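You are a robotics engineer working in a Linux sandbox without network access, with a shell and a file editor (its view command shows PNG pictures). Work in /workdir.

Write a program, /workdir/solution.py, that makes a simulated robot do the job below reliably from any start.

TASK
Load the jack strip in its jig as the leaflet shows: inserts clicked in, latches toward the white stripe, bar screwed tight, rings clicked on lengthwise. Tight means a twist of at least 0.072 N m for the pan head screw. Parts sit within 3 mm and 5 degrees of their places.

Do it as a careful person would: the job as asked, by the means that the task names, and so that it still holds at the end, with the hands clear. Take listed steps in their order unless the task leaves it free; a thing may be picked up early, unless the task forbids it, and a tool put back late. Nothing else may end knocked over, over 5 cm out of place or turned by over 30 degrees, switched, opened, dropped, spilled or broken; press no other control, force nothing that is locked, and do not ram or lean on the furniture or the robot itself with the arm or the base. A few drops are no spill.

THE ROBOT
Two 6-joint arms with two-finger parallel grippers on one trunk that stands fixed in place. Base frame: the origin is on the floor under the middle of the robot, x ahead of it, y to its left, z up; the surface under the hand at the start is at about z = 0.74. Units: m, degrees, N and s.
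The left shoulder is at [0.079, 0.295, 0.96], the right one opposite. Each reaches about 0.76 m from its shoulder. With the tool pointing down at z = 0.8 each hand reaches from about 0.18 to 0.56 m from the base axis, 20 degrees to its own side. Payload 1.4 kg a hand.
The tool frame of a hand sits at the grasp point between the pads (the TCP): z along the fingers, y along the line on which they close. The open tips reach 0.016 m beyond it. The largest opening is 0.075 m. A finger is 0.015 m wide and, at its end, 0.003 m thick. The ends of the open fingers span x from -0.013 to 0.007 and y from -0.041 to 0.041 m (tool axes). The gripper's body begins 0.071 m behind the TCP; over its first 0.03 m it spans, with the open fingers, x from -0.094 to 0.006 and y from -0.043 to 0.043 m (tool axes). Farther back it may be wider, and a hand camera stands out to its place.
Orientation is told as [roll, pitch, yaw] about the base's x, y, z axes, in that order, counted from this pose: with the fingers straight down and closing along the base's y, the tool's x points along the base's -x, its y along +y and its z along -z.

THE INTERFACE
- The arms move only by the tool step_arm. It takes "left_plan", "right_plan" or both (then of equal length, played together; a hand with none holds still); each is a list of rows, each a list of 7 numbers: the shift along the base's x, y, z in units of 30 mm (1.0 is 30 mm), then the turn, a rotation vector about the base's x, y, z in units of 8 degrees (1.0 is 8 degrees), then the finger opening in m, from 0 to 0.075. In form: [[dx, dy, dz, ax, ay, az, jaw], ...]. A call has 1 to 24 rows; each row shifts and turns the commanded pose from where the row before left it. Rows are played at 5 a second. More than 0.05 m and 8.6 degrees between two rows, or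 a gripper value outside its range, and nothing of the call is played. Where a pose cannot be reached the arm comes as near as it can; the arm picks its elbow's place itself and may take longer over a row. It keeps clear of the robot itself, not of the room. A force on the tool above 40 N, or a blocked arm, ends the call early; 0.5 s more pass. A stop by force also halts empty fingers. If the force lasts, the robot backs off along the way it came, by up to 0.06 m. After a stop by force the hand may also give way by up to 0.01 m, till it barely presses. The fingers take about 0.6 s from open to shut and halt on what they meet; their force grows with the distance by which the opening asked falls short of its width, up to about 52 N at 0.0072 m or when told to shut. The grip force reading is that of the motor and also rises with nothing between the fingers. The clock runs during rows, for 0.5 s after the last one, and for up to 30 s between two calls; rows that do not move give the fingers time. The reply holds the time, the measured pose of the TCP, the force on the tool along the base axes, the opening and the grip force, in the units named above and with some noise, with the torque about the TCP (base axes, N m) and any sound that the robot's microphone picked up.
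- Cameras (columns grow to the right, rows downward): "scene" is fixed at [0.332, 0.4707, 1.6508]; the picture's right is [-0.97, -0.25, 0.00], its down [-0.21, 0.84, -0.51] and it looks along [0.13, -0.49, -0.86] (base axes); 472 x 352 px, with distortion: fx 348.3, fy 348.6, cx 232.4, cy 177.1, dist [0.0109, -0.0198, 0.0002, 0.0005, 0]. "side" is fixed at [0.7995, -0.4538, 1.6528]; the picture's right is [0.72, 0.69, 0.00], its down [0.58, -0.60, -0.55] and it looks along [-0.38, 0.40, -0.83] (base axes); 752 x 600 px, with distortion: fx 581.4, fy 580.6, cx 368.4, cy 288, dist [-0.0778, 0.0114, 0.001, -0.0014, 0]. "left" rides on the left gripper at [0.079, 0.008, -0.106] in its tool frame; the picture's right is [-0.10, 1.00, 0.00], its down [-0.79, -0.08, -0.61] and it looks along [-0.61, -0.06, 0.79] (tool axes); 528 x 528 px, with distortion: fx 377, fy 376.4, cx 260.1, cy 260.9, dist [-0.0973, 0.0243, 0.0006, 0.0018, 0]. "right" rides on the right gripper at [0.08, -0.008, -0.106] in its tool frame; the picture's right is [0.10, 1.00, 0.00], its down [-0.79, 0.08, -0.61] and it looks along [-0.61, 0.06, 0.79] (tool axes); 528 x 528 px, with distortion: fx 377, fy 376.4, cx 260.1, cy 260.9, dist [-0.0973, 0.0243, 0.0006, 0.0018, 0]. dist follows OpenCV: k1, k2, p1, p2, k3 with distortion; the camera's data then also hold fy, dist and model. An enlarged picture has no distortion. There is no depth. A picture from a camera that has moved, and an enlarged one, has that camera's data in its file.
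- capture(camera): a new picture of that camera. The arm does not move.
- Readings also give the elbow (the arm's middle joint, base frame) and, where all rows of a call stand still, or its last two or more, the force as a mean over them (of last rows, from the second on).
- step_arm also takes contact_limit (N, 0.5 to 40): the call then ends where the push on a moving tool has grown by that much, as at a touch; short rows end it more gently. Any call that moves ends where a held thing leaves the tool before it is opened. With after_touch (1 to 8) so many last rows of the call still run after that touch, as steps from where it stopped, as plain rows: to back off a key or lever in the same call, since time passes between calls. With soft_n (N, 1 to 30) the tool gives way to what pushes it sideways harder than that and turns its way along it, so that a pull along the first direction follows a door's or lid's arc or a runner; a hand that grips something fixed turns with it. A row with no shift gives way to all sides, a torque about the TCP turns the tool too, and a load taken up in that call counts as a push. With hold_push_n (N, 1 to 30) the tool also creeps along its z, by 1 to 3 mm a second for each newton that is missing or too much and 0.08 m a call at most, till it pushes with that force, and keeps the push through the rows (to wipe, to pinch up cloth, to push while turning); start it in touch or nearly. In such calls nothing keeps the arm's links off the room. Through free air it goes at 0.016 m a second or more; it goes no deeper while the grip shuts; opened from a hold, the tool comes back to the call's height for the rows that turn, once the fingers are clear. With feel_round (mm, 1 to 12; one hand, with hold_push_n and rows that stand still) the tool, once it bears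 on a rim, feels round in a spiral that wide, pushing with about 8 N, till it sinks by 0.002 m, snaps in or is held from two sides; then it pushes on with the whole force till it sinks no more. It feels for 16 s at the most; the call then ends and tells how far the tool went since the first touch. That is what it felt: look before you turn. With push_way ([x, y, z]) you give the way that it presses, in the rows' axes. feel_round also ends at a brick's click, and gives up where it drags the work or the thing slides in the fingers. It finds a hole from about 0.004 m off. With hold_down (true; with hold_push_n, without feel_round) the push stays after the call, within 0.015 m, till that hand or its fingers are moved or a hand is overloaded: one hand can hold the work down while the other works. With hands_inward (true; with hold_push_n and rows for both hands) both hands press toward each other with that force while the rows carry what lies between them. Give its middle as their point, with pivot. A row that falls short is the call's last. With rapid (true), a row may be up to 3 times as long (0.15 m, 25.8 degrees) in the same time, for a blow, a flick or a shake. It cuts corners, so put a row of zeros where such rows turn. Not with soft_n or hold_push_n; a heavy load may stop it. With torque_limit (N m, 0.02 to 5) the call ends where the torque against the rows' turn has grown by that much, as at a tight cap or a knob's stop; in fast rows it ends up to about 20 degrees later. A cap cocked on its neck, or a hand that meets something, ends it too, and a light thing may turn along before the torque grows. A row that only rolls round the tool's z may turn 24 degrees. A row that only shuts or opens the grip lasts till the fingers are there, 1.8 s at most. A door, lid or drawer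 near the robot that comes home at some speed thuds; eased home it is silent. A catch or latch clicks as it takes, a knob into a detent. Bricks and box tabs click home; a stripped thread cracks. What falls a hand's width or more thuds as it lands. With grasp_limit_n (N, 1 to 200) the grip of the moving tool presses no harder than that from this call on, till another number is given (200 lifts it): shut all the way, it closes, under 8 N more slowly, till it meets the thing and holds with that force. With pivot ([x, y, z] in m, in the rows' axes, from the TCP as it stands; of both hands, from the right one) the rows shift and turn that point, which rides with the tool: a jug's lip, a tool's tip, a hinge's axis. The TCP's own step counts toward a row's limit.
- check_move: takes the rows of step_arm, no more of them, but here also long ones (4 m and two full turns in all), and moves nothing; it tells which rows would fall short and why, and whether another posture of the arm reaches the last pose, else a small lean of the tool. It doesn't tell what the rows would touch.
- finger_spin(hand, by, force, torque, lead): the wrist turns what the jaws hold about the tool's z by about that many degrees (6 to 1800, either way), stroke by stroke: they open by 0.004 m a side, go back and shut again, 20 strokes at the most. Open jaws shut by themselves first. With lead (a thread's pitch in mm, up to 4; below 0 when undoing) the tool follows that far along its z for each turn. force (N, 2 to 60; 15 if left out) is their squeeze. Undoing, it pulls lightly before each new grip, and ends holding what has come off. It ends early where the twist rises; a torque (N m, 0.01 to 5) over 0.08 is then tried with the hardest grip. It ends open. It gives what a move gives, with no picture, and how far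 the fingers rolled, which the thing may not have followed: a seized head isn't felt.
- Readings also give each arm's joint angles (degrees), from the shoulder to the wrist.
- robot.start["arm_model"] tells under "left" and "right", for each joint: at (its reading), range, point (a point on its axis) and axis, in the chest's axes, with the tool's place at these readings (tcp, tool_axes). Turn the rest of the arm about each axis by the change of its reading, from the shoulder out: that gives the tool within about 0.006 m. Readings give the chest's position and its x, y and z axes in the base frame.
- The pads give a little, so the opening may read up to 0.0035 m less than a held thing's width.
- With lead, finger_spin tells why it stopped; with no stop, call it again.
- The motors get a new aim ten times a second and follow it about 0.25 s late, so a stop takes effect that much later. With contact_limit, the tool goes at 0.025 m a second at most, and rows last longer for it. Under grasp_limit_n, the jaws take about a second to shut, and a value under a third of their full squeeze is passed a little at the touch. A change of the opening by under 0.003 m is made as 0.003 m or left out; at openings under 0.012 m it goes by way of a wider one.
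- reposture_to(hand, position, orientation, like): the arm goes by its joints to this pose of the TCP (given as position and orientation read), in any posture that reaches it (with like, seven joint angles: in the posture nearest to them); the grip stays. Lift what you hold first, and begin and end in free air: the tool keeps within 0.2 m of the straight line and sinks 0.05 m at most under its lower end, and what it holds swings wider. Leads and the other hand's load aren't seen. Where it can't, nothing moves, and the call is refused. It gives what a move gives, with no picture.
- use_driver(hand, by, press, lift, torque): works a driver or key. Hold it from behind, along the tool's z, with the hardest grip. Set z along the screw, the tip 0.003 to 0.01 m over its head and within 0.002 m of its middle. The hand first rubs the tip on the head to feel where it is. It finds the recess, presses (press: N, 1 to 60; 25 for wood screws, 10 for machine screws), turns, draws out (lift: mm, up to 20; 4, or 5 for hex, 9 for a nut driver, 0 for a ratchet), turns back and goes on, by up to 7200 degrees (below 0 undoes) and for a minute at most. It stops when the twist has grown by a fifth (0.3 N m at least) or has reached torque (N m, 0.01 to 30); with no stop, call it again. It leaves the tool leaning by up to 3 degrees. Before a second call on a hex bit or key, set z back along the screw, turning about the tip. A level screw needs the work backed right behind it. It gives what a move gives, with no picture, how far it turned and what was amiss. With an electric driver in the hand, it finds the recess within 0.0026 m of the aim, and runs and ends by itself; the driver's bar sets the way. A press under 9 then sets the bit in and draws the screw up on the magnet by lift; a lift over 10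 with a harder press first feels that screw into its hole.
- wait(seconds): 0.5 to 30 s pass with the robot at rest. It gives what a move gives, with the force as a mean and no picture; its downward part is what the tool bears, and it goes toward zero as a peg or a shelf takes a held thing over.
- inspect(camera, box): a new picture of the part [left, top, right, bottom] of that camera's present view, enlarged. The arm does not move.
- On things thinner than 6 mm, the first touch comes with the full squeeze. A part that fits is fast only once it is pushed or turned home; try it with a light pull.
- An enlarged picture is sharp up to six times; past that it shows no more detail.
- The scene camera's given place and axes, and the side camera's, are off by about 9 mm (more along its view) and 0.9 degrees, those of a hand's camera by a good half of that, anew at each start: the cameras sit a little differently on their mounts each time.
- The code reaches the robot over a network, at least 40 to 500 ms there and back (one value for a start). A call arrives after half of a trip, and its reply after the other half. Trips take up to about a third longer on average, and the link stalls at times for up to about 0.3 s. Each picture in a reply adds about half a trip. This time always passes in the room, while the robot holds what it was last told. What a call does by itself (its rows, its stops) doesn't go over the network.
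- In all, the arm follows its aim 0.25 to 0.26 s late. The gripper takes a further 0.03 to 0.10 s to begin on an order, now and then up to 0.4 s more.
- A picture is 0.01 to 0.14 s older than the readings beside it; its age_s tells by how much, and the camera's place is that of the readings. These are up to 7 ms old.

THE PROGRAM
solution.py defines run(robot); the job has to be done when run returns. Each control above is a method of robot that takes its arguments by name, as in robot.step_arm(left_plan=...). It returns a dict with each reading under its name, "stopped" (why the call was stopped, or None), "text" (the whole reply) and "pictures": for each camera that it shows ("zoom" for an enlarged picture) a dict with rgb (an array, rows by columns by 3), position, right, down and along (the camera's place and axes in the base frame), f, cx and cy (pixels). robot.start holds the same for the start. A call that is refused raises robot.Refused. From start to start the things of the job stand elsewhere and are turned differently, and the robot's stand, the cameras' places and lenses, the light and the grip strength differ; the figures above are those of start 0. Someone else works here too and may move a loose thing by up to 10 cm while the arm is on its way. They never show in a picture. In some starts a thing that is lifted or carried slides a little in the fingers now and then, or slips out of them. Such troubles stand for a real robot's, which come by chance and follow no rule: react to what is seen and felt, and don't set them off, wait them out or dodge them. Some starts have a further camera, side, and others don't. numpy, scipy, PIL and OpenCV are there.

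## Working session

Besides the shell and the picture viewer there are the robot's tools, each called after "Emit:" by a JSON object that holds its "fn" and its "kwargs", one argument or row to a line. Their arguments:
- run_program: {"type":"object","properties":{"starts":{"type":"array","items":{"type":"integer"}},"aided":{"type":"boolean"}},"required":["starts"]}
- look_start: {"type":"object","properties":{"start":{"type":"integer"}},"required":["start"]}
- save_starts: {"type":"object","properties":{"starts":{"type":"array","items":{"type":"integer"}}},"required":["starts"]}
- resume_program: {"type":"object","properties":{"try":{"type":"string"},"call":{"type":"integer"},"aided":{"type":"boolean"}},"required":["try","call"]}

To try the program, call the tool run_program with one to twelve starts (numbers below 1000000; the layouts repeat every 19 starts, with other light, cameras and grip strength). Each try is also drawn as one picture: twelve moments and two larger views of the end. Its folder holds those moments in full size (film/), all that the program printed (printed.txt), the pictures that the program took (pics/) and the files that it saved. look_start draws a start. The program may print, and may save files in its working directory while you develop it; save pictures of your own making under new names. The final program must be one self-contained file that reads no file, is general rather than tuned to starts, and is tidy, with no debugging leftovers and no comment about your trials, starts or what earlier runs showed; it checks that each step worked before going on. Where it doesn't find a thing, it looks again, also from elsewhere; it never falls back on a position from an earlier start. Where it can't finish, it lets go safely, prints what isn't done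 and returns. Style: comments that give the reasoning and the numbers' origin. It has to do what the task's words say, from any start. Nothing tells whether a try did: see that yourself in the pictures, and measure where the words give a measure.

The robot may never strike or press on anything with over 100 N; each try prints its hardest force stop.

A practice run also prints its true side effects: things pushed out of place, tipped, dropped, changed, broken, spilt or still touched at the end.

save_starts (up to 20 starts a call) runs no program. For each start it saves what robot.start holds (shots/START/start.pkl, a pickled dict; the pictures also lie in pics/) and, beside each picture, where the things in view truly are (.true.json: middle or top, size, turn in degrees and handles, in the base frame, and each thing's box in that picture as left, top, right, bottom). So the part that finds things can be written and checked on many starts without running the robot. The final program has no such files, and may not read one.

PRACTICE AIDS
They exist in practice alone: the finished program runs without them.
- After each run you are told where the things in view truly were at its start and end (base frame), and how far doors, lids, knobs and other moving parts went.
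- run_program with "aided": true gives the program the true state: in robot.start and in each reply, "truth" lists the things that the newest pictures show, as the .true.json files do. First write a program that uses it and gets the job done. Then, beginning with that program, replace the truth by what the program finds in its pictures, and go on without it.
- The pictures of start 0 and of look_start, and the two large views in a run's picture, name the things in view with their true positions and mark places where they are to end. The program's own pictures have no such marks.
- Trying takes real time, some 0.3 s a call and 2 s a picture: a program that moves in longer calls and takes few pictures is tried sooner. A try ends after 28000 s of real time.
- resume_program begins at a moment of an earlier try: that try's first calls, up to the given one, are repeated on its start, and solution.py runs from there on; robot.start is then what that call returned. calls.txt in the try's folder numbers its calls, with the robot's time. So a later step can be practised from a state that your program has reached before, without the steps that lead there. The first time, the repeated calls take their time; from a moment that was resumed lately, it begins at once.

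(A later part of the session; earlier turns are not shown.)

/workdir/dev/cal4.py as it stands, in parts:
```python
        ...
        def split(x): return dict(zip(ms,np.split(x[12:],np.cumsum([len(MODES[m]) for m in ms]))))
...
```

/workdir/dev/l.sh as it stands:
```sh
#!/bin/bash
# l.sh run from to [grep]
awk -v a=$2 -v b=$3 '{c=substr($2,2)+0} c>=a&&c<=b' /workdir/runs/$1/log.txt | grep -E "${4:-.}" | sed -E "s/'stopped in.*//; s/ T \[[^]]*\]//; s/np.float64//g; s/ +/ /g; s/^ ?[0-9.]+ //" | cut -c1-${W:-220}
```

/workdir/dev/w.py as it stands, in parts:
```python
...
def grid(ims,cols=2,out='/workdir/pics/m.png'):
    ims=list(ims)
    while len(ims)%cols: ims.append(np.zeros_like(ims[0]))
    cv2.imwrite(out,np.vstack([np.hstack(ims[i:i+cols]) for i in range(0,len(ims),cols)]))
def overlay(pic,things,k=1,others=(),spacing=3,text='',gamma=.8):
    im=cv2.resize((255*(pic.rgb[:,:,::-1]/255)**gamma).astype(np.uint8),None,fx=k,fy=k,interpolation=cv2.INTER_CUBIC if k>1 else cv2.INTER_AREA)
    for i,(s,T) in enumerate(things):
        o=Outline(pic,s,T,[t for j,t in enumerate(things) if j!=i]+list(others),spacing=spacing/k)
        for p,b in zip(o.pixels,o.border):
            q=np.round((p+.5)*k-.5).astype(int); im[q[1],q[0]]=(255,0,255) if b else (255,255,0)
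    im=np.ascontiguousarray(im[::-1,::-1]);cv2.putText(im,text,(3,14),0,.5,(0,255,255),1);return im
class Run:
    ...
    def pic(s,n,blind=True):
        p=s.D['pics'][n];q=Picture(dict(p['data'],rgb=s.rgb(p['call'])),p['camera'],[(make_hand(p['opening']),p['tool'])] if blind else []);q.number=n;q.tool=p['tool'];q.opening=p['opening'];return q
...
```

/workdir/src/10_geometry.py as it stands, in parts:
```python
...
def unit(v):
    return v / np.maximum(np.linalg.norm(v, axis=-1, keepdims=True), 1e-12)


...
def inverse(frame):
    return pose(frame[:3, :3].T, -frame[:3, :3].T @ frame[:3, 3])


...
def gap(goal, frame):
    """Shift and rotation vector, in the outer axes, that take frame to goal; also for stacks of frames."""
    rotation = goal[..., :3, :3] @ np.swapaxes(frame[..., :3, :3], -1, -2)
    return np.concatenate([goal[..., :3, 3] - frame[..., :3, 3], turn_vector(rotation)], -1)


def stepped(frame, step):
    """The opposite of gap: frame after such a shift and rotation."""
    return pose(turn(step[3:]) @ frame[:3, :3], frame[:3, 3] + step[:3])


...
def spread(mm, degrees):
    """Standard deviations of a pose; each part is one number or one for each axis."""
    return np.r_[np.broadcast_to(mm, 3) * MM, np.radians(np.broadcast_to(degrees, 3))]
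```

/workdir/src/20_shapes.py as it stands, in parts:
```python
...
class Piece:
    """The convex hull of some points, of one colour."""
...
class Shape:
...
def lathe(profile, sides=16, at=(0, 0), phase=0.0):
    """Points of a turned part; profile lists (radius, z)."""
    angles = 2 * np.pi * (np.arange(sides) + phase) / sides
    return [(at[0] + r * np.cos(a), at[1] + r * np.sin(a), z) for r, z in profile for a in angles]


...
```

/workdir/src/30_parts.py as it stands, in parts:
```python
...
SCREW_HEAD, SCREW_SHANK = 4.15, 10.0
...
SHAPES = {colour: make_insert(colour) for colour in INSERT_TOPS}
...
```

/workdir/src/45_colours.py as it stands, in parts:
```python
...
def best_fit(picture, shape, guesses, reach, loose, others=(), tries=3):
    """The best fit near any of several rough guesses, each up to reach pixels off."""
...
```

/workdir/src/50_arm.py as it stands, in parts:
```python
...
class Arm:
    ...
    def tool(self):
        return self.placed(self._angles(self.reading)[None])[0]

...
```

View /workdir/pics/m.png

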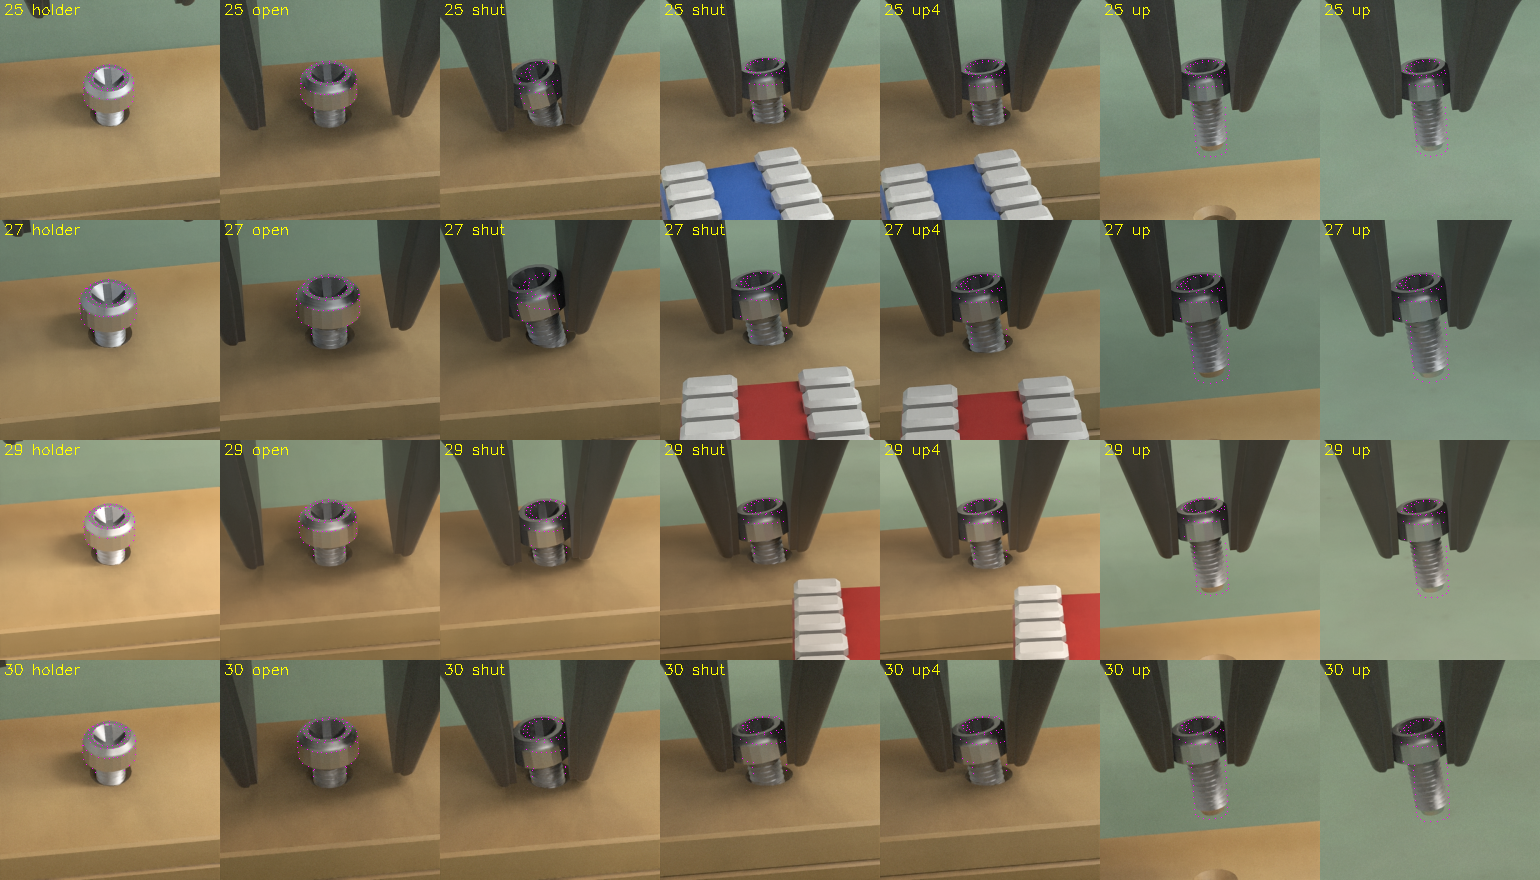

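```bash
cd /workdir/dev && cat > s2.py <<'E'
from w import *
ims=[];rng=np.random.default_rng(0)
S=SHAPES['screw']
for s in (25,27,29,30):
    R=Run(f'013_start{s}')
    F=[f for f in R.fits if f['tag'] in('holder','open','shut','up4','hard','up')]
    for f in [F[i] for i in (0,1,5,6,10,11)]:
        p=R.pic(f['pic']);oth=[(SHAPES[a],b) for a,b in f['others']]
        res=[]
        for k in range(6):
            g=stepped(f['frame'],rng.normal(size=6)*spread(.7,(3,3,0))*(k>0))
            fit=best_fit(p,S,[g],40,spread(2,(8,8,1)),oth)
            d=gap(fit.frame,f['frame']);C=p.camera[:3,:3]
            res.append(np.r_[d[:3]@C*1e3,d[3:]@p.tool[:3,:3]*57.3,fit.score])
            if k==0: ims.append(overlay(p,[(S,fit.frame)],1,oth,spacing=4)[120:420,134:394])
        res=np.array(res);print(s,f['tag'],res.mean(0),res.std(0))
grid(ims,6)
E
python3 s2.py
```

```text
25 holder [-0.05  0.27 -1.09  0.1  -1.11  0.01  0.52] [0.   0.03 0.15 0.05 0.06 0.01 0.  ]
25 open [-0.01  0.16 -1.09  0.26 -0.43 -0.07  0.5 ] [0.   0.01 0.15 0.02 0.05 0.02 0.  ]
25 holder [ 0.14  0.24 -0.63  0.09 -0.28  0.    0.51] [0.   0.03 0.13 0.04 0.03 0.02 0.  ]
25 open [ 0.05  0.06  0.03  0.11 -0.02 -0.12  0.48] [0.   0.02 0.21 0.02 0.04 0.01 0.  ]
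25 up [ 0.53  0.18  2.76  1.9   0.03 -1.34  0.41] [0.28 0.1  1.2  1.87 2.71 1.27 0.07]
25 up [ 0.89  0.19  1.4   0.41  1.91 -0.33  0.4 ] [0.28 0.06 0.42 2.77 0.46 2.15 0.07]
27 holder [-0.12  0.19 -1.07  0.08 -0.89  0.02  0.51] [0.   0.01 0.05 0.02 0.04 0.02 0.  ]
27 open [-0.07  0.1  -1.04  0.08 -0.4  -0.1   0.47] [0.   0.   0.11 0.05 0.07 0.01 0.  ]
27 holder [ 0.18  0.22 -0.81  0.07 -0.33  0.02  0.49] [0.   0.01 0.06 0.03 0.01 0.02 0.  ]
27 open [ 0.2  -0.18  0.02  0.24 -0.17 -0.11  0.49] [0.   0.01 0.12 0.01 0.03 0.01 0.  ]
27 up [ 1.32  0.05  2.54  4.15 -0.83 -2.89  0.42] [0.28 0.01 1.04 1.66 0.58 1.14 0.06]
27 up [ 1.52 -0.    0.37  1.75  0.39 -1.09  0.35] [0.4  0.06 0.23 2.64 0.6  1.68 0.06]
29 holder [-0.09  0.31 -1.01  0.06 -0.75 -0.01  0.49] [0.   0.02 0.14 0.06 0.04 0.03 0.  ]
29 open [-0.14  0.13 -1.26  0.38 -0.37 -0.22  0.48] [0.   0.01 0.16 0.02 0.06 0.02 0.  ]
29 holder [ 0.07  0.05 -0.42  0.14 -0.28 -0.1   0.49] [0.   0.04 0.22 0.04 0.09 0.03 0.  ]
29 open [ 0.08 -0.19  0.13  0.06 -0.13 -0.03  0.49] [0.   0.01 0.12 0.01 0.03 0.01 0.  ]
29 up [ 1.06 -0.25  2.61  2.88 -0.48 -2.06  0.44] [0.28 0.06 1.58 1.89 0.7  1.36 0.07]
29 up [ 1.23  0.19  1.03  1.87  0.29 -1.3   0.39] [0.36 0.06 0.62 2.42 0.55 1.69 0.06]
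30 holder [-0.1   0.37 -1.29 -0.03 -0.65  0.03  0.48] [0.   0.03 0.14 0.02 0.05 0.01 0.  ]
30 open [-0.    0.26 -1.43  0.23 -0.07 -0.07  0.45] [0.01 0.01 0.12 0.01 0.04 0.01 0.  ]
30 holder [-0.05  0.09 -0.5  -0.07 -0.01  0.04  0.47] [0.   0.02 0.12 0.04 0.07 0.02 0.  ]
30 open [ 0.01 -0.13  0.42  0.09  0.02 -0.08  0.45] [0.   0.01 0.07 0.01 0.01 0.01 0.  ]
30 up [ 1.5  -0.2   0.69  1.96  1.16 -1.33  0.33] [0.21 0.05 0.46 1.56 0.75 1.08 0.01]
30 up [ 1.98  0.19  0.5   0.64  0.67 -0.44  0.34] [0.33 0.01 0.46 2.14 0.38 1.54 0.04]
```

View /workdir/pics/m.png

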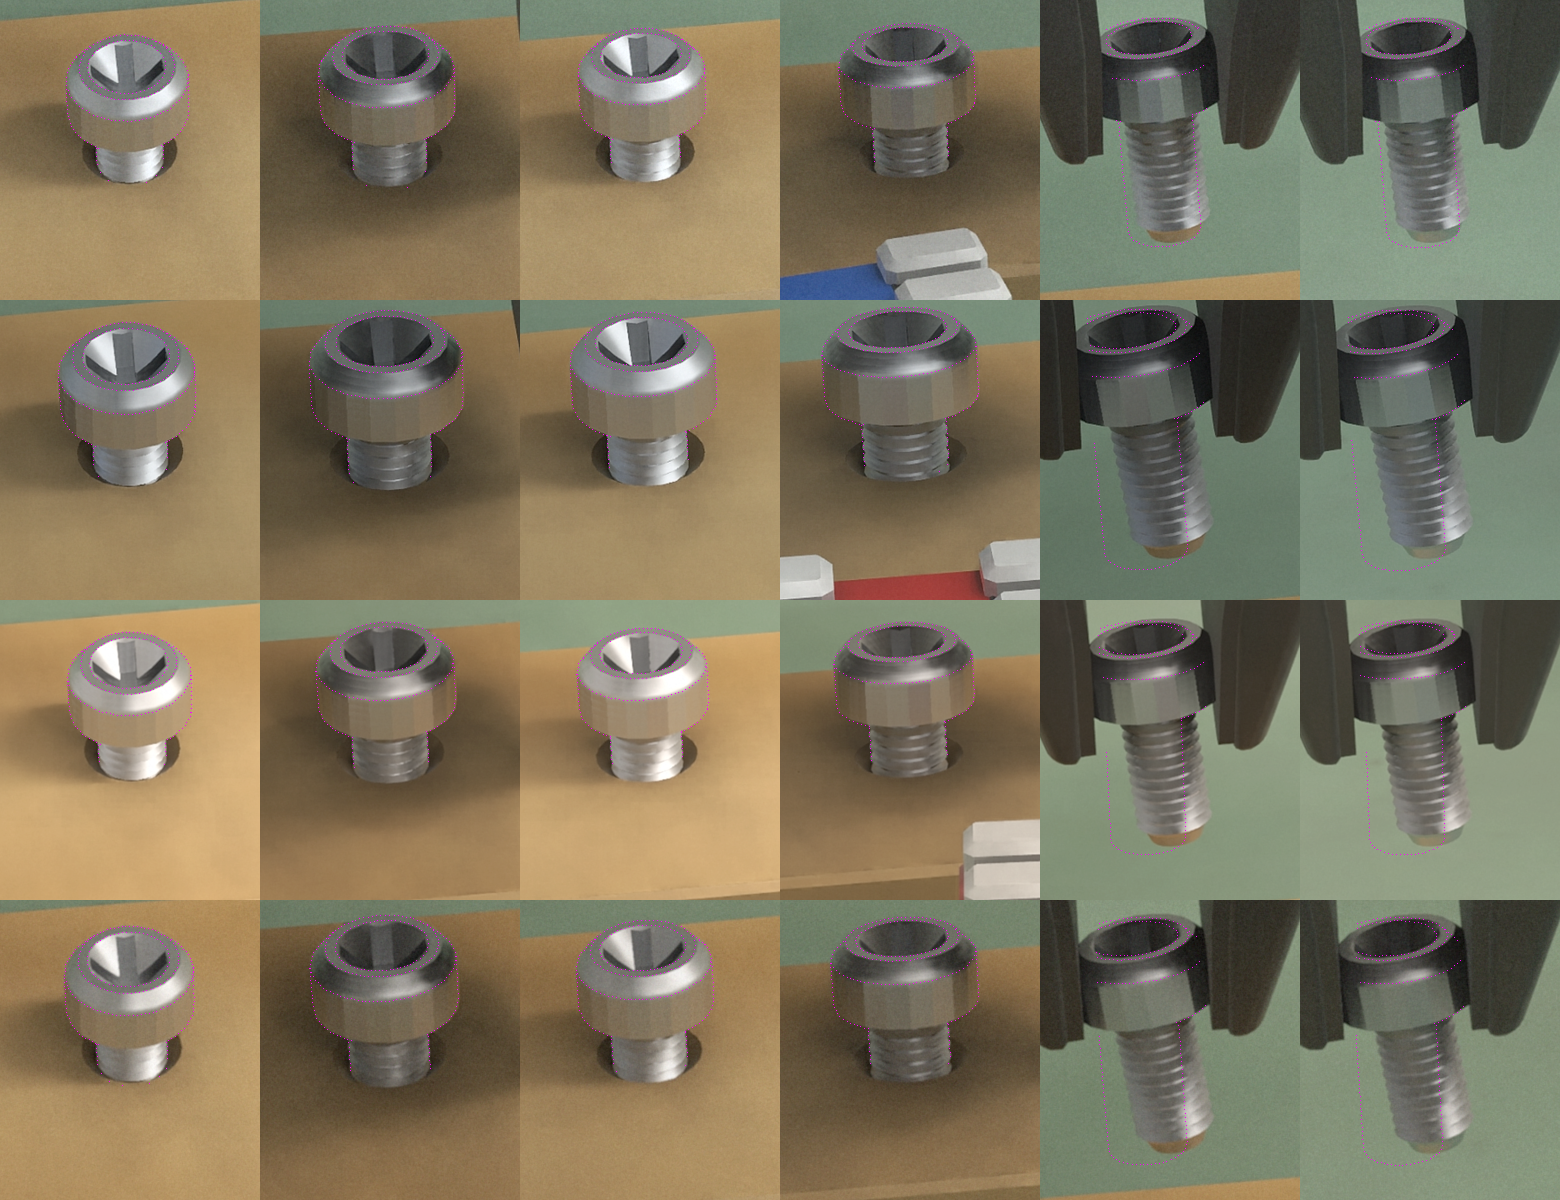

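```bash
cd /workdir/dev && cat > s3.py <<'E'
from w import *
ims=[];rng=np.random.default_rng(0)
S=Shape([Piece(lathe([(4.5, 0), (4.5, SCREW_HEAD - 1.1), (3.5, SCREW_HEAD)], 20), "shiny"),
                  Piece(lathe([(2.87, 1), (2.87, SCREW_HEAD + 0.01)], 20), "recess"),
                  Piece(lathe([(2.45, 1-SCREW_SHANK), (2.45, 1)]), "shiny"),Piece(lathe([(1.75, -SCREW_SHANK), (2.1, 1-SCREW_SHANK)]), "shiny")])
for s in (25,27,29,30):
    R=Run(f'013_start{s}')
    F=[f for f in R.fits if f['tag'] in('holder','open','shut','up4','hard','up')]
    for f in [F[i] for i in (2,4,7,9,10,11)]:
        p=R.pic(f['pic']);oth=[(SHAPES[a],b) for a,b in f['others']]
        res=[];t=time.time()
        for k in range(3):
            g=stepped(f['frame'],rng.normal(size=6)*spread(.7,(3,3,0))*(k>0));tool=p.tool
            gs=[stepped(g,np.r_[0,0,0,np.radians(a)*unit(np.cross(tool[:3,1],g[:3,2]))]) for a in(-12,-6,0,6,12)]
            fit=best_fit(p,S,gs,50,spread(2,(8,8,1)),oth,tries=5)
            d=gap(fit.frame,f['frame']);C=p.camera[:3,:3]
            res.append(np.r_[d[:3]@C*1e3,d[3:]*57.3,fit.score,(inverse(tool)@fit.frame)[:3,3]*1e3])
            if k==0: ims.append(overlay(p,[(S,fit.frame)],1,oth,spacing=4)[120:420,134:394])
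        res=np.array(res);print(s,f['tag'],res.mean(0),res.std(0)[:7],round(time.time()-t,1))
grid(ims,6)
E
python3 s3.py
```

```text
25 shut [  1.59   0.35  -0.72 -12.31  -0.33  -0.08   0.5    0.41  -0.41  14.47] [0.   0.04 0.44 0.1  0.14 0.06 0.  ] 1.0
25 hard [  1.64   0.33  -0.47 -11.7   -0.41  -0.11   0.5    0.29  -0.37  14.68] [0.02 0.05 0.57 0.23 0.18 0.07 0.  ] 1.0
25 shut [ 0.53  0.29 -0.03 -3.52  2.02 -0.07  0.55  2.26 -0.08 14.85] [0.   0.05 0.48 0.08 0.1  0.07 0.  ] 1.0
25 hard [ 0.56  0.36 -0.43 -3.61  2.16  0.08  0.55  2.46 -0.04 14.49] [0.   0.06 0.64 0.08 0.12 0.02 0.  ] 1.1
25 up [ 0.56  0.35  1.22 -3.54  1.69 -0.01  0.53  1.61 -0.14 15.83] [0.   0.01 0.05 0.   0.01 0.05 0.  ] 1.1
25 up [ 0.67  0.24  1.27 -3.4   1.71  0.04  0.52  1.59 -0.14 15.85] [0.   0.01 0.04 0.01 0.01 0.05 0.  ] 0.9
27 shut [  1.63   1.24  -1.15 -11.25  -0.66  -0.06   0.5    1.21  -0.2   14.09] [0.   0.   0.15 0.04 0.06 0.01 0.  ] 1.0
27 hard [  1.64   1.33  -1.32 -11.21  -0.53  -0.05   0.5    1.28  -0.19  13.99] [0.01 0.03 0.79 0.17 0.28 0.01 0.  ] 1.0
27 shut [ 1.09  0.18  0.69 -7.11 -0.44 -0.06  0.54  2.02 -0.04 15.78] [0.03 0.03 0.52 0.08 0.11 0.07 0.01] 1.1
27 hard [ 1.08  0.3  -0.05 -6.83 -0.27 -0.06  0.55  2.42 -0.03 15.2 ] [0.   0.02 0.46 0.06 0.11 0.07 0.01] 1.0
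27 up [ 1.09  0.18  0.7  -6.61 -0.43 -0.09  0.52  2.02 -0.06 15.79] [0.   0.   0.03 0.01 0.   0.11 0.  ] 1.1
27 up [ 0.98  0.05  0.74 -6.44 -0.4  -0.02  0.49  2.02 -0.05 15.8 ] [0.   0.   0.01 0.02 0.01 0.06 0.  ] 1.0
29 shut [ 0.59  0.19 -1.24 -4.43  0.12 -0.09  0.48  1.19 -0.09 13.84] [0.   0.01 0.15 0.04 0.05 0.13 0.  ] 0.9
29 hard [ 0.61  0.17 -0.71 -4.87 -0.01 -0.11  0.49  0.88 -0.1  14.27] [0.01 0.02 0.63 0.6  0.12 0.08 0.01] 1.0
29 shut [ 0.82  0.19 -0.22 -6.29 -0.24  0.04  0.55  2.36 -0.11 13.61] [0.   0.01 0.15 0.04 0.05 0.1  0.  ] 0.8
29 hard [ 0.87  0.14 -0.25 -4.91  0.04  0.09  0.55  2.42 -0.05 13.62] [0.01 0.01 0.32 0.1  0.06 0.16 0.  ] 0.9
29 up [ 0.87 -0.16  1.07 -4.88 -0.2   0.08  0.53  1.69 -0.1  14.66] [0.01 0.   0.08 0.19 0.06 0.21 0.  ] 0.9
29 up [ 0.91  0.24  0.97 -4.95 -0.26 -0.06  0.51  1.75 -0.08 14.57] [0.   0.   0.07 0.02 0.01 0.02 0.  ] 0.8
30 shut [ 0.76  0.28  0.05 -7.46 -0.07 -0.06  0.49  0.78  0.11 14.91] [0.   0.   0.02 0.02 0.01 0.01 0.  ] 0.8
30 hard [ 0.78  0.25  0.52 -7.16 -0.1  -0.1   0.47  0.52  0.11 15.31] [0.01 0.02 0.28 0.01 0.11 0.04 0.  ] 0.9
30 shut [ 1.   -0.03 -0.38 -7.46  0.6   0.05  0.5   3.53  0.14 14.71] [0.02 0.03 0.46 0.16 0.12 0.03 0.  ] 0.9
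30 hard [ 1.   -0.01 -0.69 -7.01  0.54  0.02  0.5   3.69  0.15 14.46] [0.01 0.02 0.22 0.05 0.06 0.05 0.  ] 0.9
30 up [ 0.94 -0.11  1.12 -6.87 -0.15  0.09  0.48  2.71  0.14 15.97] [0.01 0.01 0.04 0.1  0.01 0.11 0.  ] 1.0
30 up [ 1.23  0.24  1.08 -6.66 -0.18  0.12  0.48  2.74  0.15 15.95] [0.   0.   0.04 0.06 0.01 0.13 0.  ] 0.9
```

View /workdir/pics/m.png

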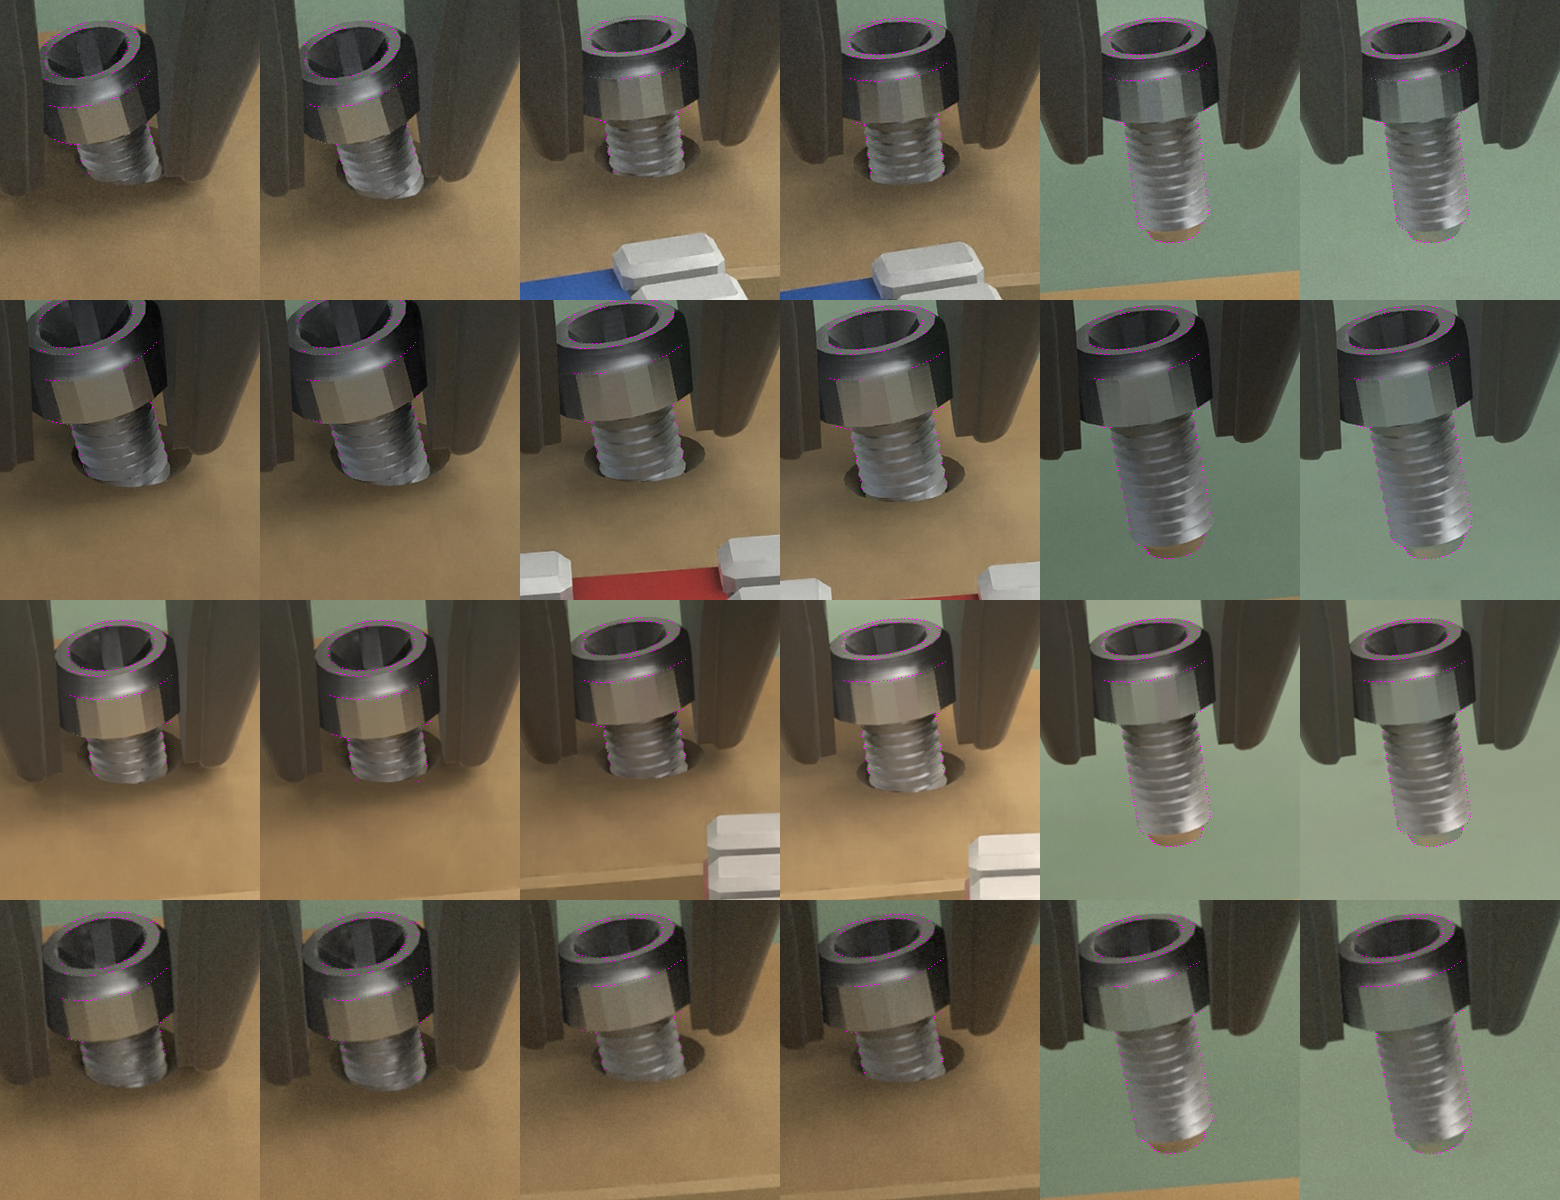

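```bash
cd /workdir/dev && cat > s4.py <<'E'
from w import *
for s in (25,27,29,30):
    R=Run(f'013_start{s}')
    F=[f for f in R.fits if f['tag'] in('holder','open','shut')]
    for f in F:
        p=R.D['pics'][f['pic']];print(s,f['tag'],p['call'],'tool',p['tool'][:3,3]*1e3,'screw',f['frame'][:3,3]*1e3,'rel',(inverse(p['tool'])@f['frame'])[:3,3]*1e3)
E
python3 s4.py; ./l.sh 013_start27 60 75 mv
```

```text
25 holder 45 tool [ 87.72 360.57  30.55] screw [ 95.98 361.17  -9.97] rel [ 9.51  0.79 40.25]
25 open 49 tool [ 90.28 361.32   4.31] screw [ 96.24 360.85 -10.4 ] rel [ 0.9  -0.45 15.85]
25 shut 52 tool [ 90.34 362.36   3.79] screw [ 96.51 360.44 -10.17] rel [ 0.41 -2.01 15.24]
25 holder 65 tool [ 88.72 310.08  29.61] screw [ 96.05 308.43  -8.71] rel [15.62 -1.55 35.75]
25 open 69 tool [ 88.51 308.44   3.28] screw [ 96.14 308.72  -9.93] rel [ 1.29  0.29 15.2 ]
25 shut 72 tool [ 89.49 309.16   3.88] screw [ 96.07 308.63  -9.88] rel [ 2.53 -0.59 15.05]
27 holder 49 tool [ 87.87 359.39  30.34] screw [ 99.37 358.7   -9.68] rel [ 6.46 -0.51 41.15]
27 open 53 tool [ 93.46 359.81   5.73] screw [100.06 358.07 -10.28] rel [ 0.88 -1.71 17.31]
27 shut 56 tool [ 94.95 359.07   4.59] screw [100.21 357.28 -10.37] rel [ 1.65 -1.78 15.77]
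27 holder 69 tool [ 91.63 309.1   27.79] screw [ 99.01 305.39  -8.7 ] rel [14.41 -3.89 34.32]
27 open 73 tool [ 92.57 305.57   4.94] screw [ 99.1  304.74  -9.88] rel [ 3.19 -0.9  15.87]
27 shut 76 tool [ 92.64 305.88   4.43] screw [ 99.27 304.88  -9.68] rel [ 2.68 -1.08 15.35]
29 holder 44 tool [ 86.29 361.49  30.4 ] screw [ 94.38 358.13 -11.24] rel [10.2  -3.21 41.2 ]
29 open 48 tool [ 88.65 357.85   2.54] screw [ 95.06 357.73 -11.59] rel [ 0.21 -0.14 15.52]
29 shut 51 tool [ 89.28 358.89   2.13] screw [ 95.14 358.2  -11.63] rel [ 0.65 -0.74 14.94]
29 holder 64 tool [ 86.58 307.02  25.12] screw [ 94.4  308.02  -9.88] rel [13.33  1.26 33.29]
29 open 68 tool [ 88.32 308.48   2.43] screw [ 94.4  308.48 -11.08] rel [ 2.76 -0.01 14.55]
29 shut 71 tool [ 88.62 309.42   1.83] screw [ 94.64 308.57 -10.94] rel [ 2.45 -0.92 13.9 ]
30 holder 46 tool [ 83.28 363.49  29.97] screw [ 92.47 358.58 -11.48] rel [ 9.1  -4.75 41.49]
30 open 50 tool [ 87.37 358.29   3.2 ] screw [ 93.1  358.   -11.57] rel [ 1.09 -0.3  15.81]
30 shut 53 tool [ 87.92 359.03   2.56] screw [ 93.34 358.44 -11.52] rel [ 1.11 -0.62 15.05]
30 holder 66 tool [ 84.46 308.48  26.14] screw [ 92.51 308.38  -9.94] rel [13.68 -0.05 34.34]
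30 open 70 tool [ 85.64 308.72   2.44] screw [ 92.48 308.09 -10.87] rel [ 2.01 -0.65 14.83]
30 shut 73 tool [ 86.61 308.76   3.24] screw [ 92.47 307.93 -10.99] rel [ 3.37 -0.88 15.01]
c60 mv l 3 [ 94.9 359.3 5.2] lag [ 0.4 -0.6 -2.6 -0.4 -0. -0.2] F [ 3.9 -0.3 -2.5] jaw 7.80 42.10 {'grasp_limit_n': 200} 
c63 mv l 2 [ 94.6 359.2 4.3] lag [ 0.2 -0.7 1.5 -0.4 -0. -0.2] F [-2.9 -0.6 2.2] jaw 7.80 41.80 
c64 mv l 3 [ 94.5 359.4 4.1] lag [ 0.1 -0.5 1.3 -0.4 -0. -0.2] F [-1.9 -0.4 1.3] jaw 20.90 0.00 
c65 mv l 1 [ 94.1 358.9 5.4] lag [-0.3 -1. -0.7 -0.3 0.2 -0.1] F [-3.4 -0.1 -0.2] jaw 20.90 0.10 
c66 mv l 3 [ 94.4 359.8 26.4] lag [-0.3 -0.3 -2.6 -0.3 -0.1 -0.1] F [-4.3 -0.6 -1.6] jaw 20.90 0.10 
c67 mv l 9 [ 92.2 309.2 27. ] lag [-1.2 1.4 -0.5 0.3 0.8 0. ] F [ 5.8 0.5 -1.2] jaw 20.90 0.10 
c70 mv l 2 [ 93.6 306.2 18. ] lag [-0. 1.2 4.2 0.3 0.3 0. ] F [-1.1 0.3 3.1] jaw 20.90 0.00 
c71 mv l 3 [ 93. 305.6 4.3] lag [ 0.1 1.1 4.4 0.3 0.3 -0.1] F [1.4 1.3 1.9] jaw 20.90 0.00 
c74 mv l 3 [ 93. 305.9 3.8] lag [ 0.1 1.4 3.9 0.4 0.3 -0. ] F [-0.5 0.7 1.4] jaw 7.80 42.40 {'grasp_limit_n': 30} 
```

```bash
cd /workdir
cat > dev/texts.py <<'E'
import pickle,glob,re,collections,sys
C=collections.Counter();ex={}
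for f in sorted(glob.glob('/workdir/runs/%s/dev.pkl'%(sys.argv[1] if len(sys.argv)>1 else '*'))):
    D=pickle.load(open(f,'rb'))
    for i,(n,k,r) in enumerate(D['calls']):
        if n=='inspect': continue
        for l in r['text'].split('\n')+['STOP '+str(r.get('stopped'))]:
            if l.startswith(('left_','right_','chest','clock')): continue
            key=re.sub(r'-?[\d.]+\d|\d','#',l).replace('left','L').replace('right','L')[:230];C[key]+=1;ex.setdefault(key,(f.split('/')[3],i+1))
for k,c in C.most_common(): print(c,ex[k],k)
E
python3 dev/texts.py; grep -h "fit latch" runs/01[0-3]*/log.txt | awk '{print $6, $NF}' | sort -k1,1 -k2,2n | awk '{v=$2<0?-$2:$2; n[$1]++; if(v<0.5)a[$1]++; else if(v<1)b[$1]++; else if (v<2)c[$1]++; else d[$1]++} END{for(k in n)print k,n[k],a[k],b[k],c[k],d[k]}'
```

```text
1401 ('007_start25', 1) STOP None
1395 ('007_start25', 1) L joints allow a turn about the tool's z of: [#, #]
127 ('012_start25', 245) stops so far: #, the hardest at # N
13 ('010_start25', 116) the L tool went since the first touch: [#, #, #]
12 ('010_start25', 118) every row is in reach
10 ('010_start25', 116) heard: snap
9 ('010_start25', 116) stopped in row # (L hand): it sank and bears again, or is held from two sides; the commanded pose is now the measured one
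9 ('010_start25', 116) STOP stopped in row # (L hand): it sank and bears again, or is held from two sides; the commanded pose is now the measured one
8 ('009_start25', 107) stopped in row # (L hand): the force on the tool changed by as much as was asked; the commanded pose now lies on the row's line, as far along as the tool got
8 ('009_start25', 107) STOP stopped in row # (L hand): the force on the tool changed by as much as was asked; the commanded pose now lies on the row's line, as far along as the tool got
1 ('012_start25', 245) stopped in row # (L hand): the force on the tool passed its limit at # N (the readings are from after the stop); the commanded pose is now the measured one
1 ('012_start25', 245) STOP stopped in row # (L hand): the force on the tool passed its limit at # N (the readings are from after the stop); the commanded pose is now the measured one
red 14   8 6
yellow 24  3 9 12
white 17    17
green 12   6 6
blue 40 4 5 16 15
```

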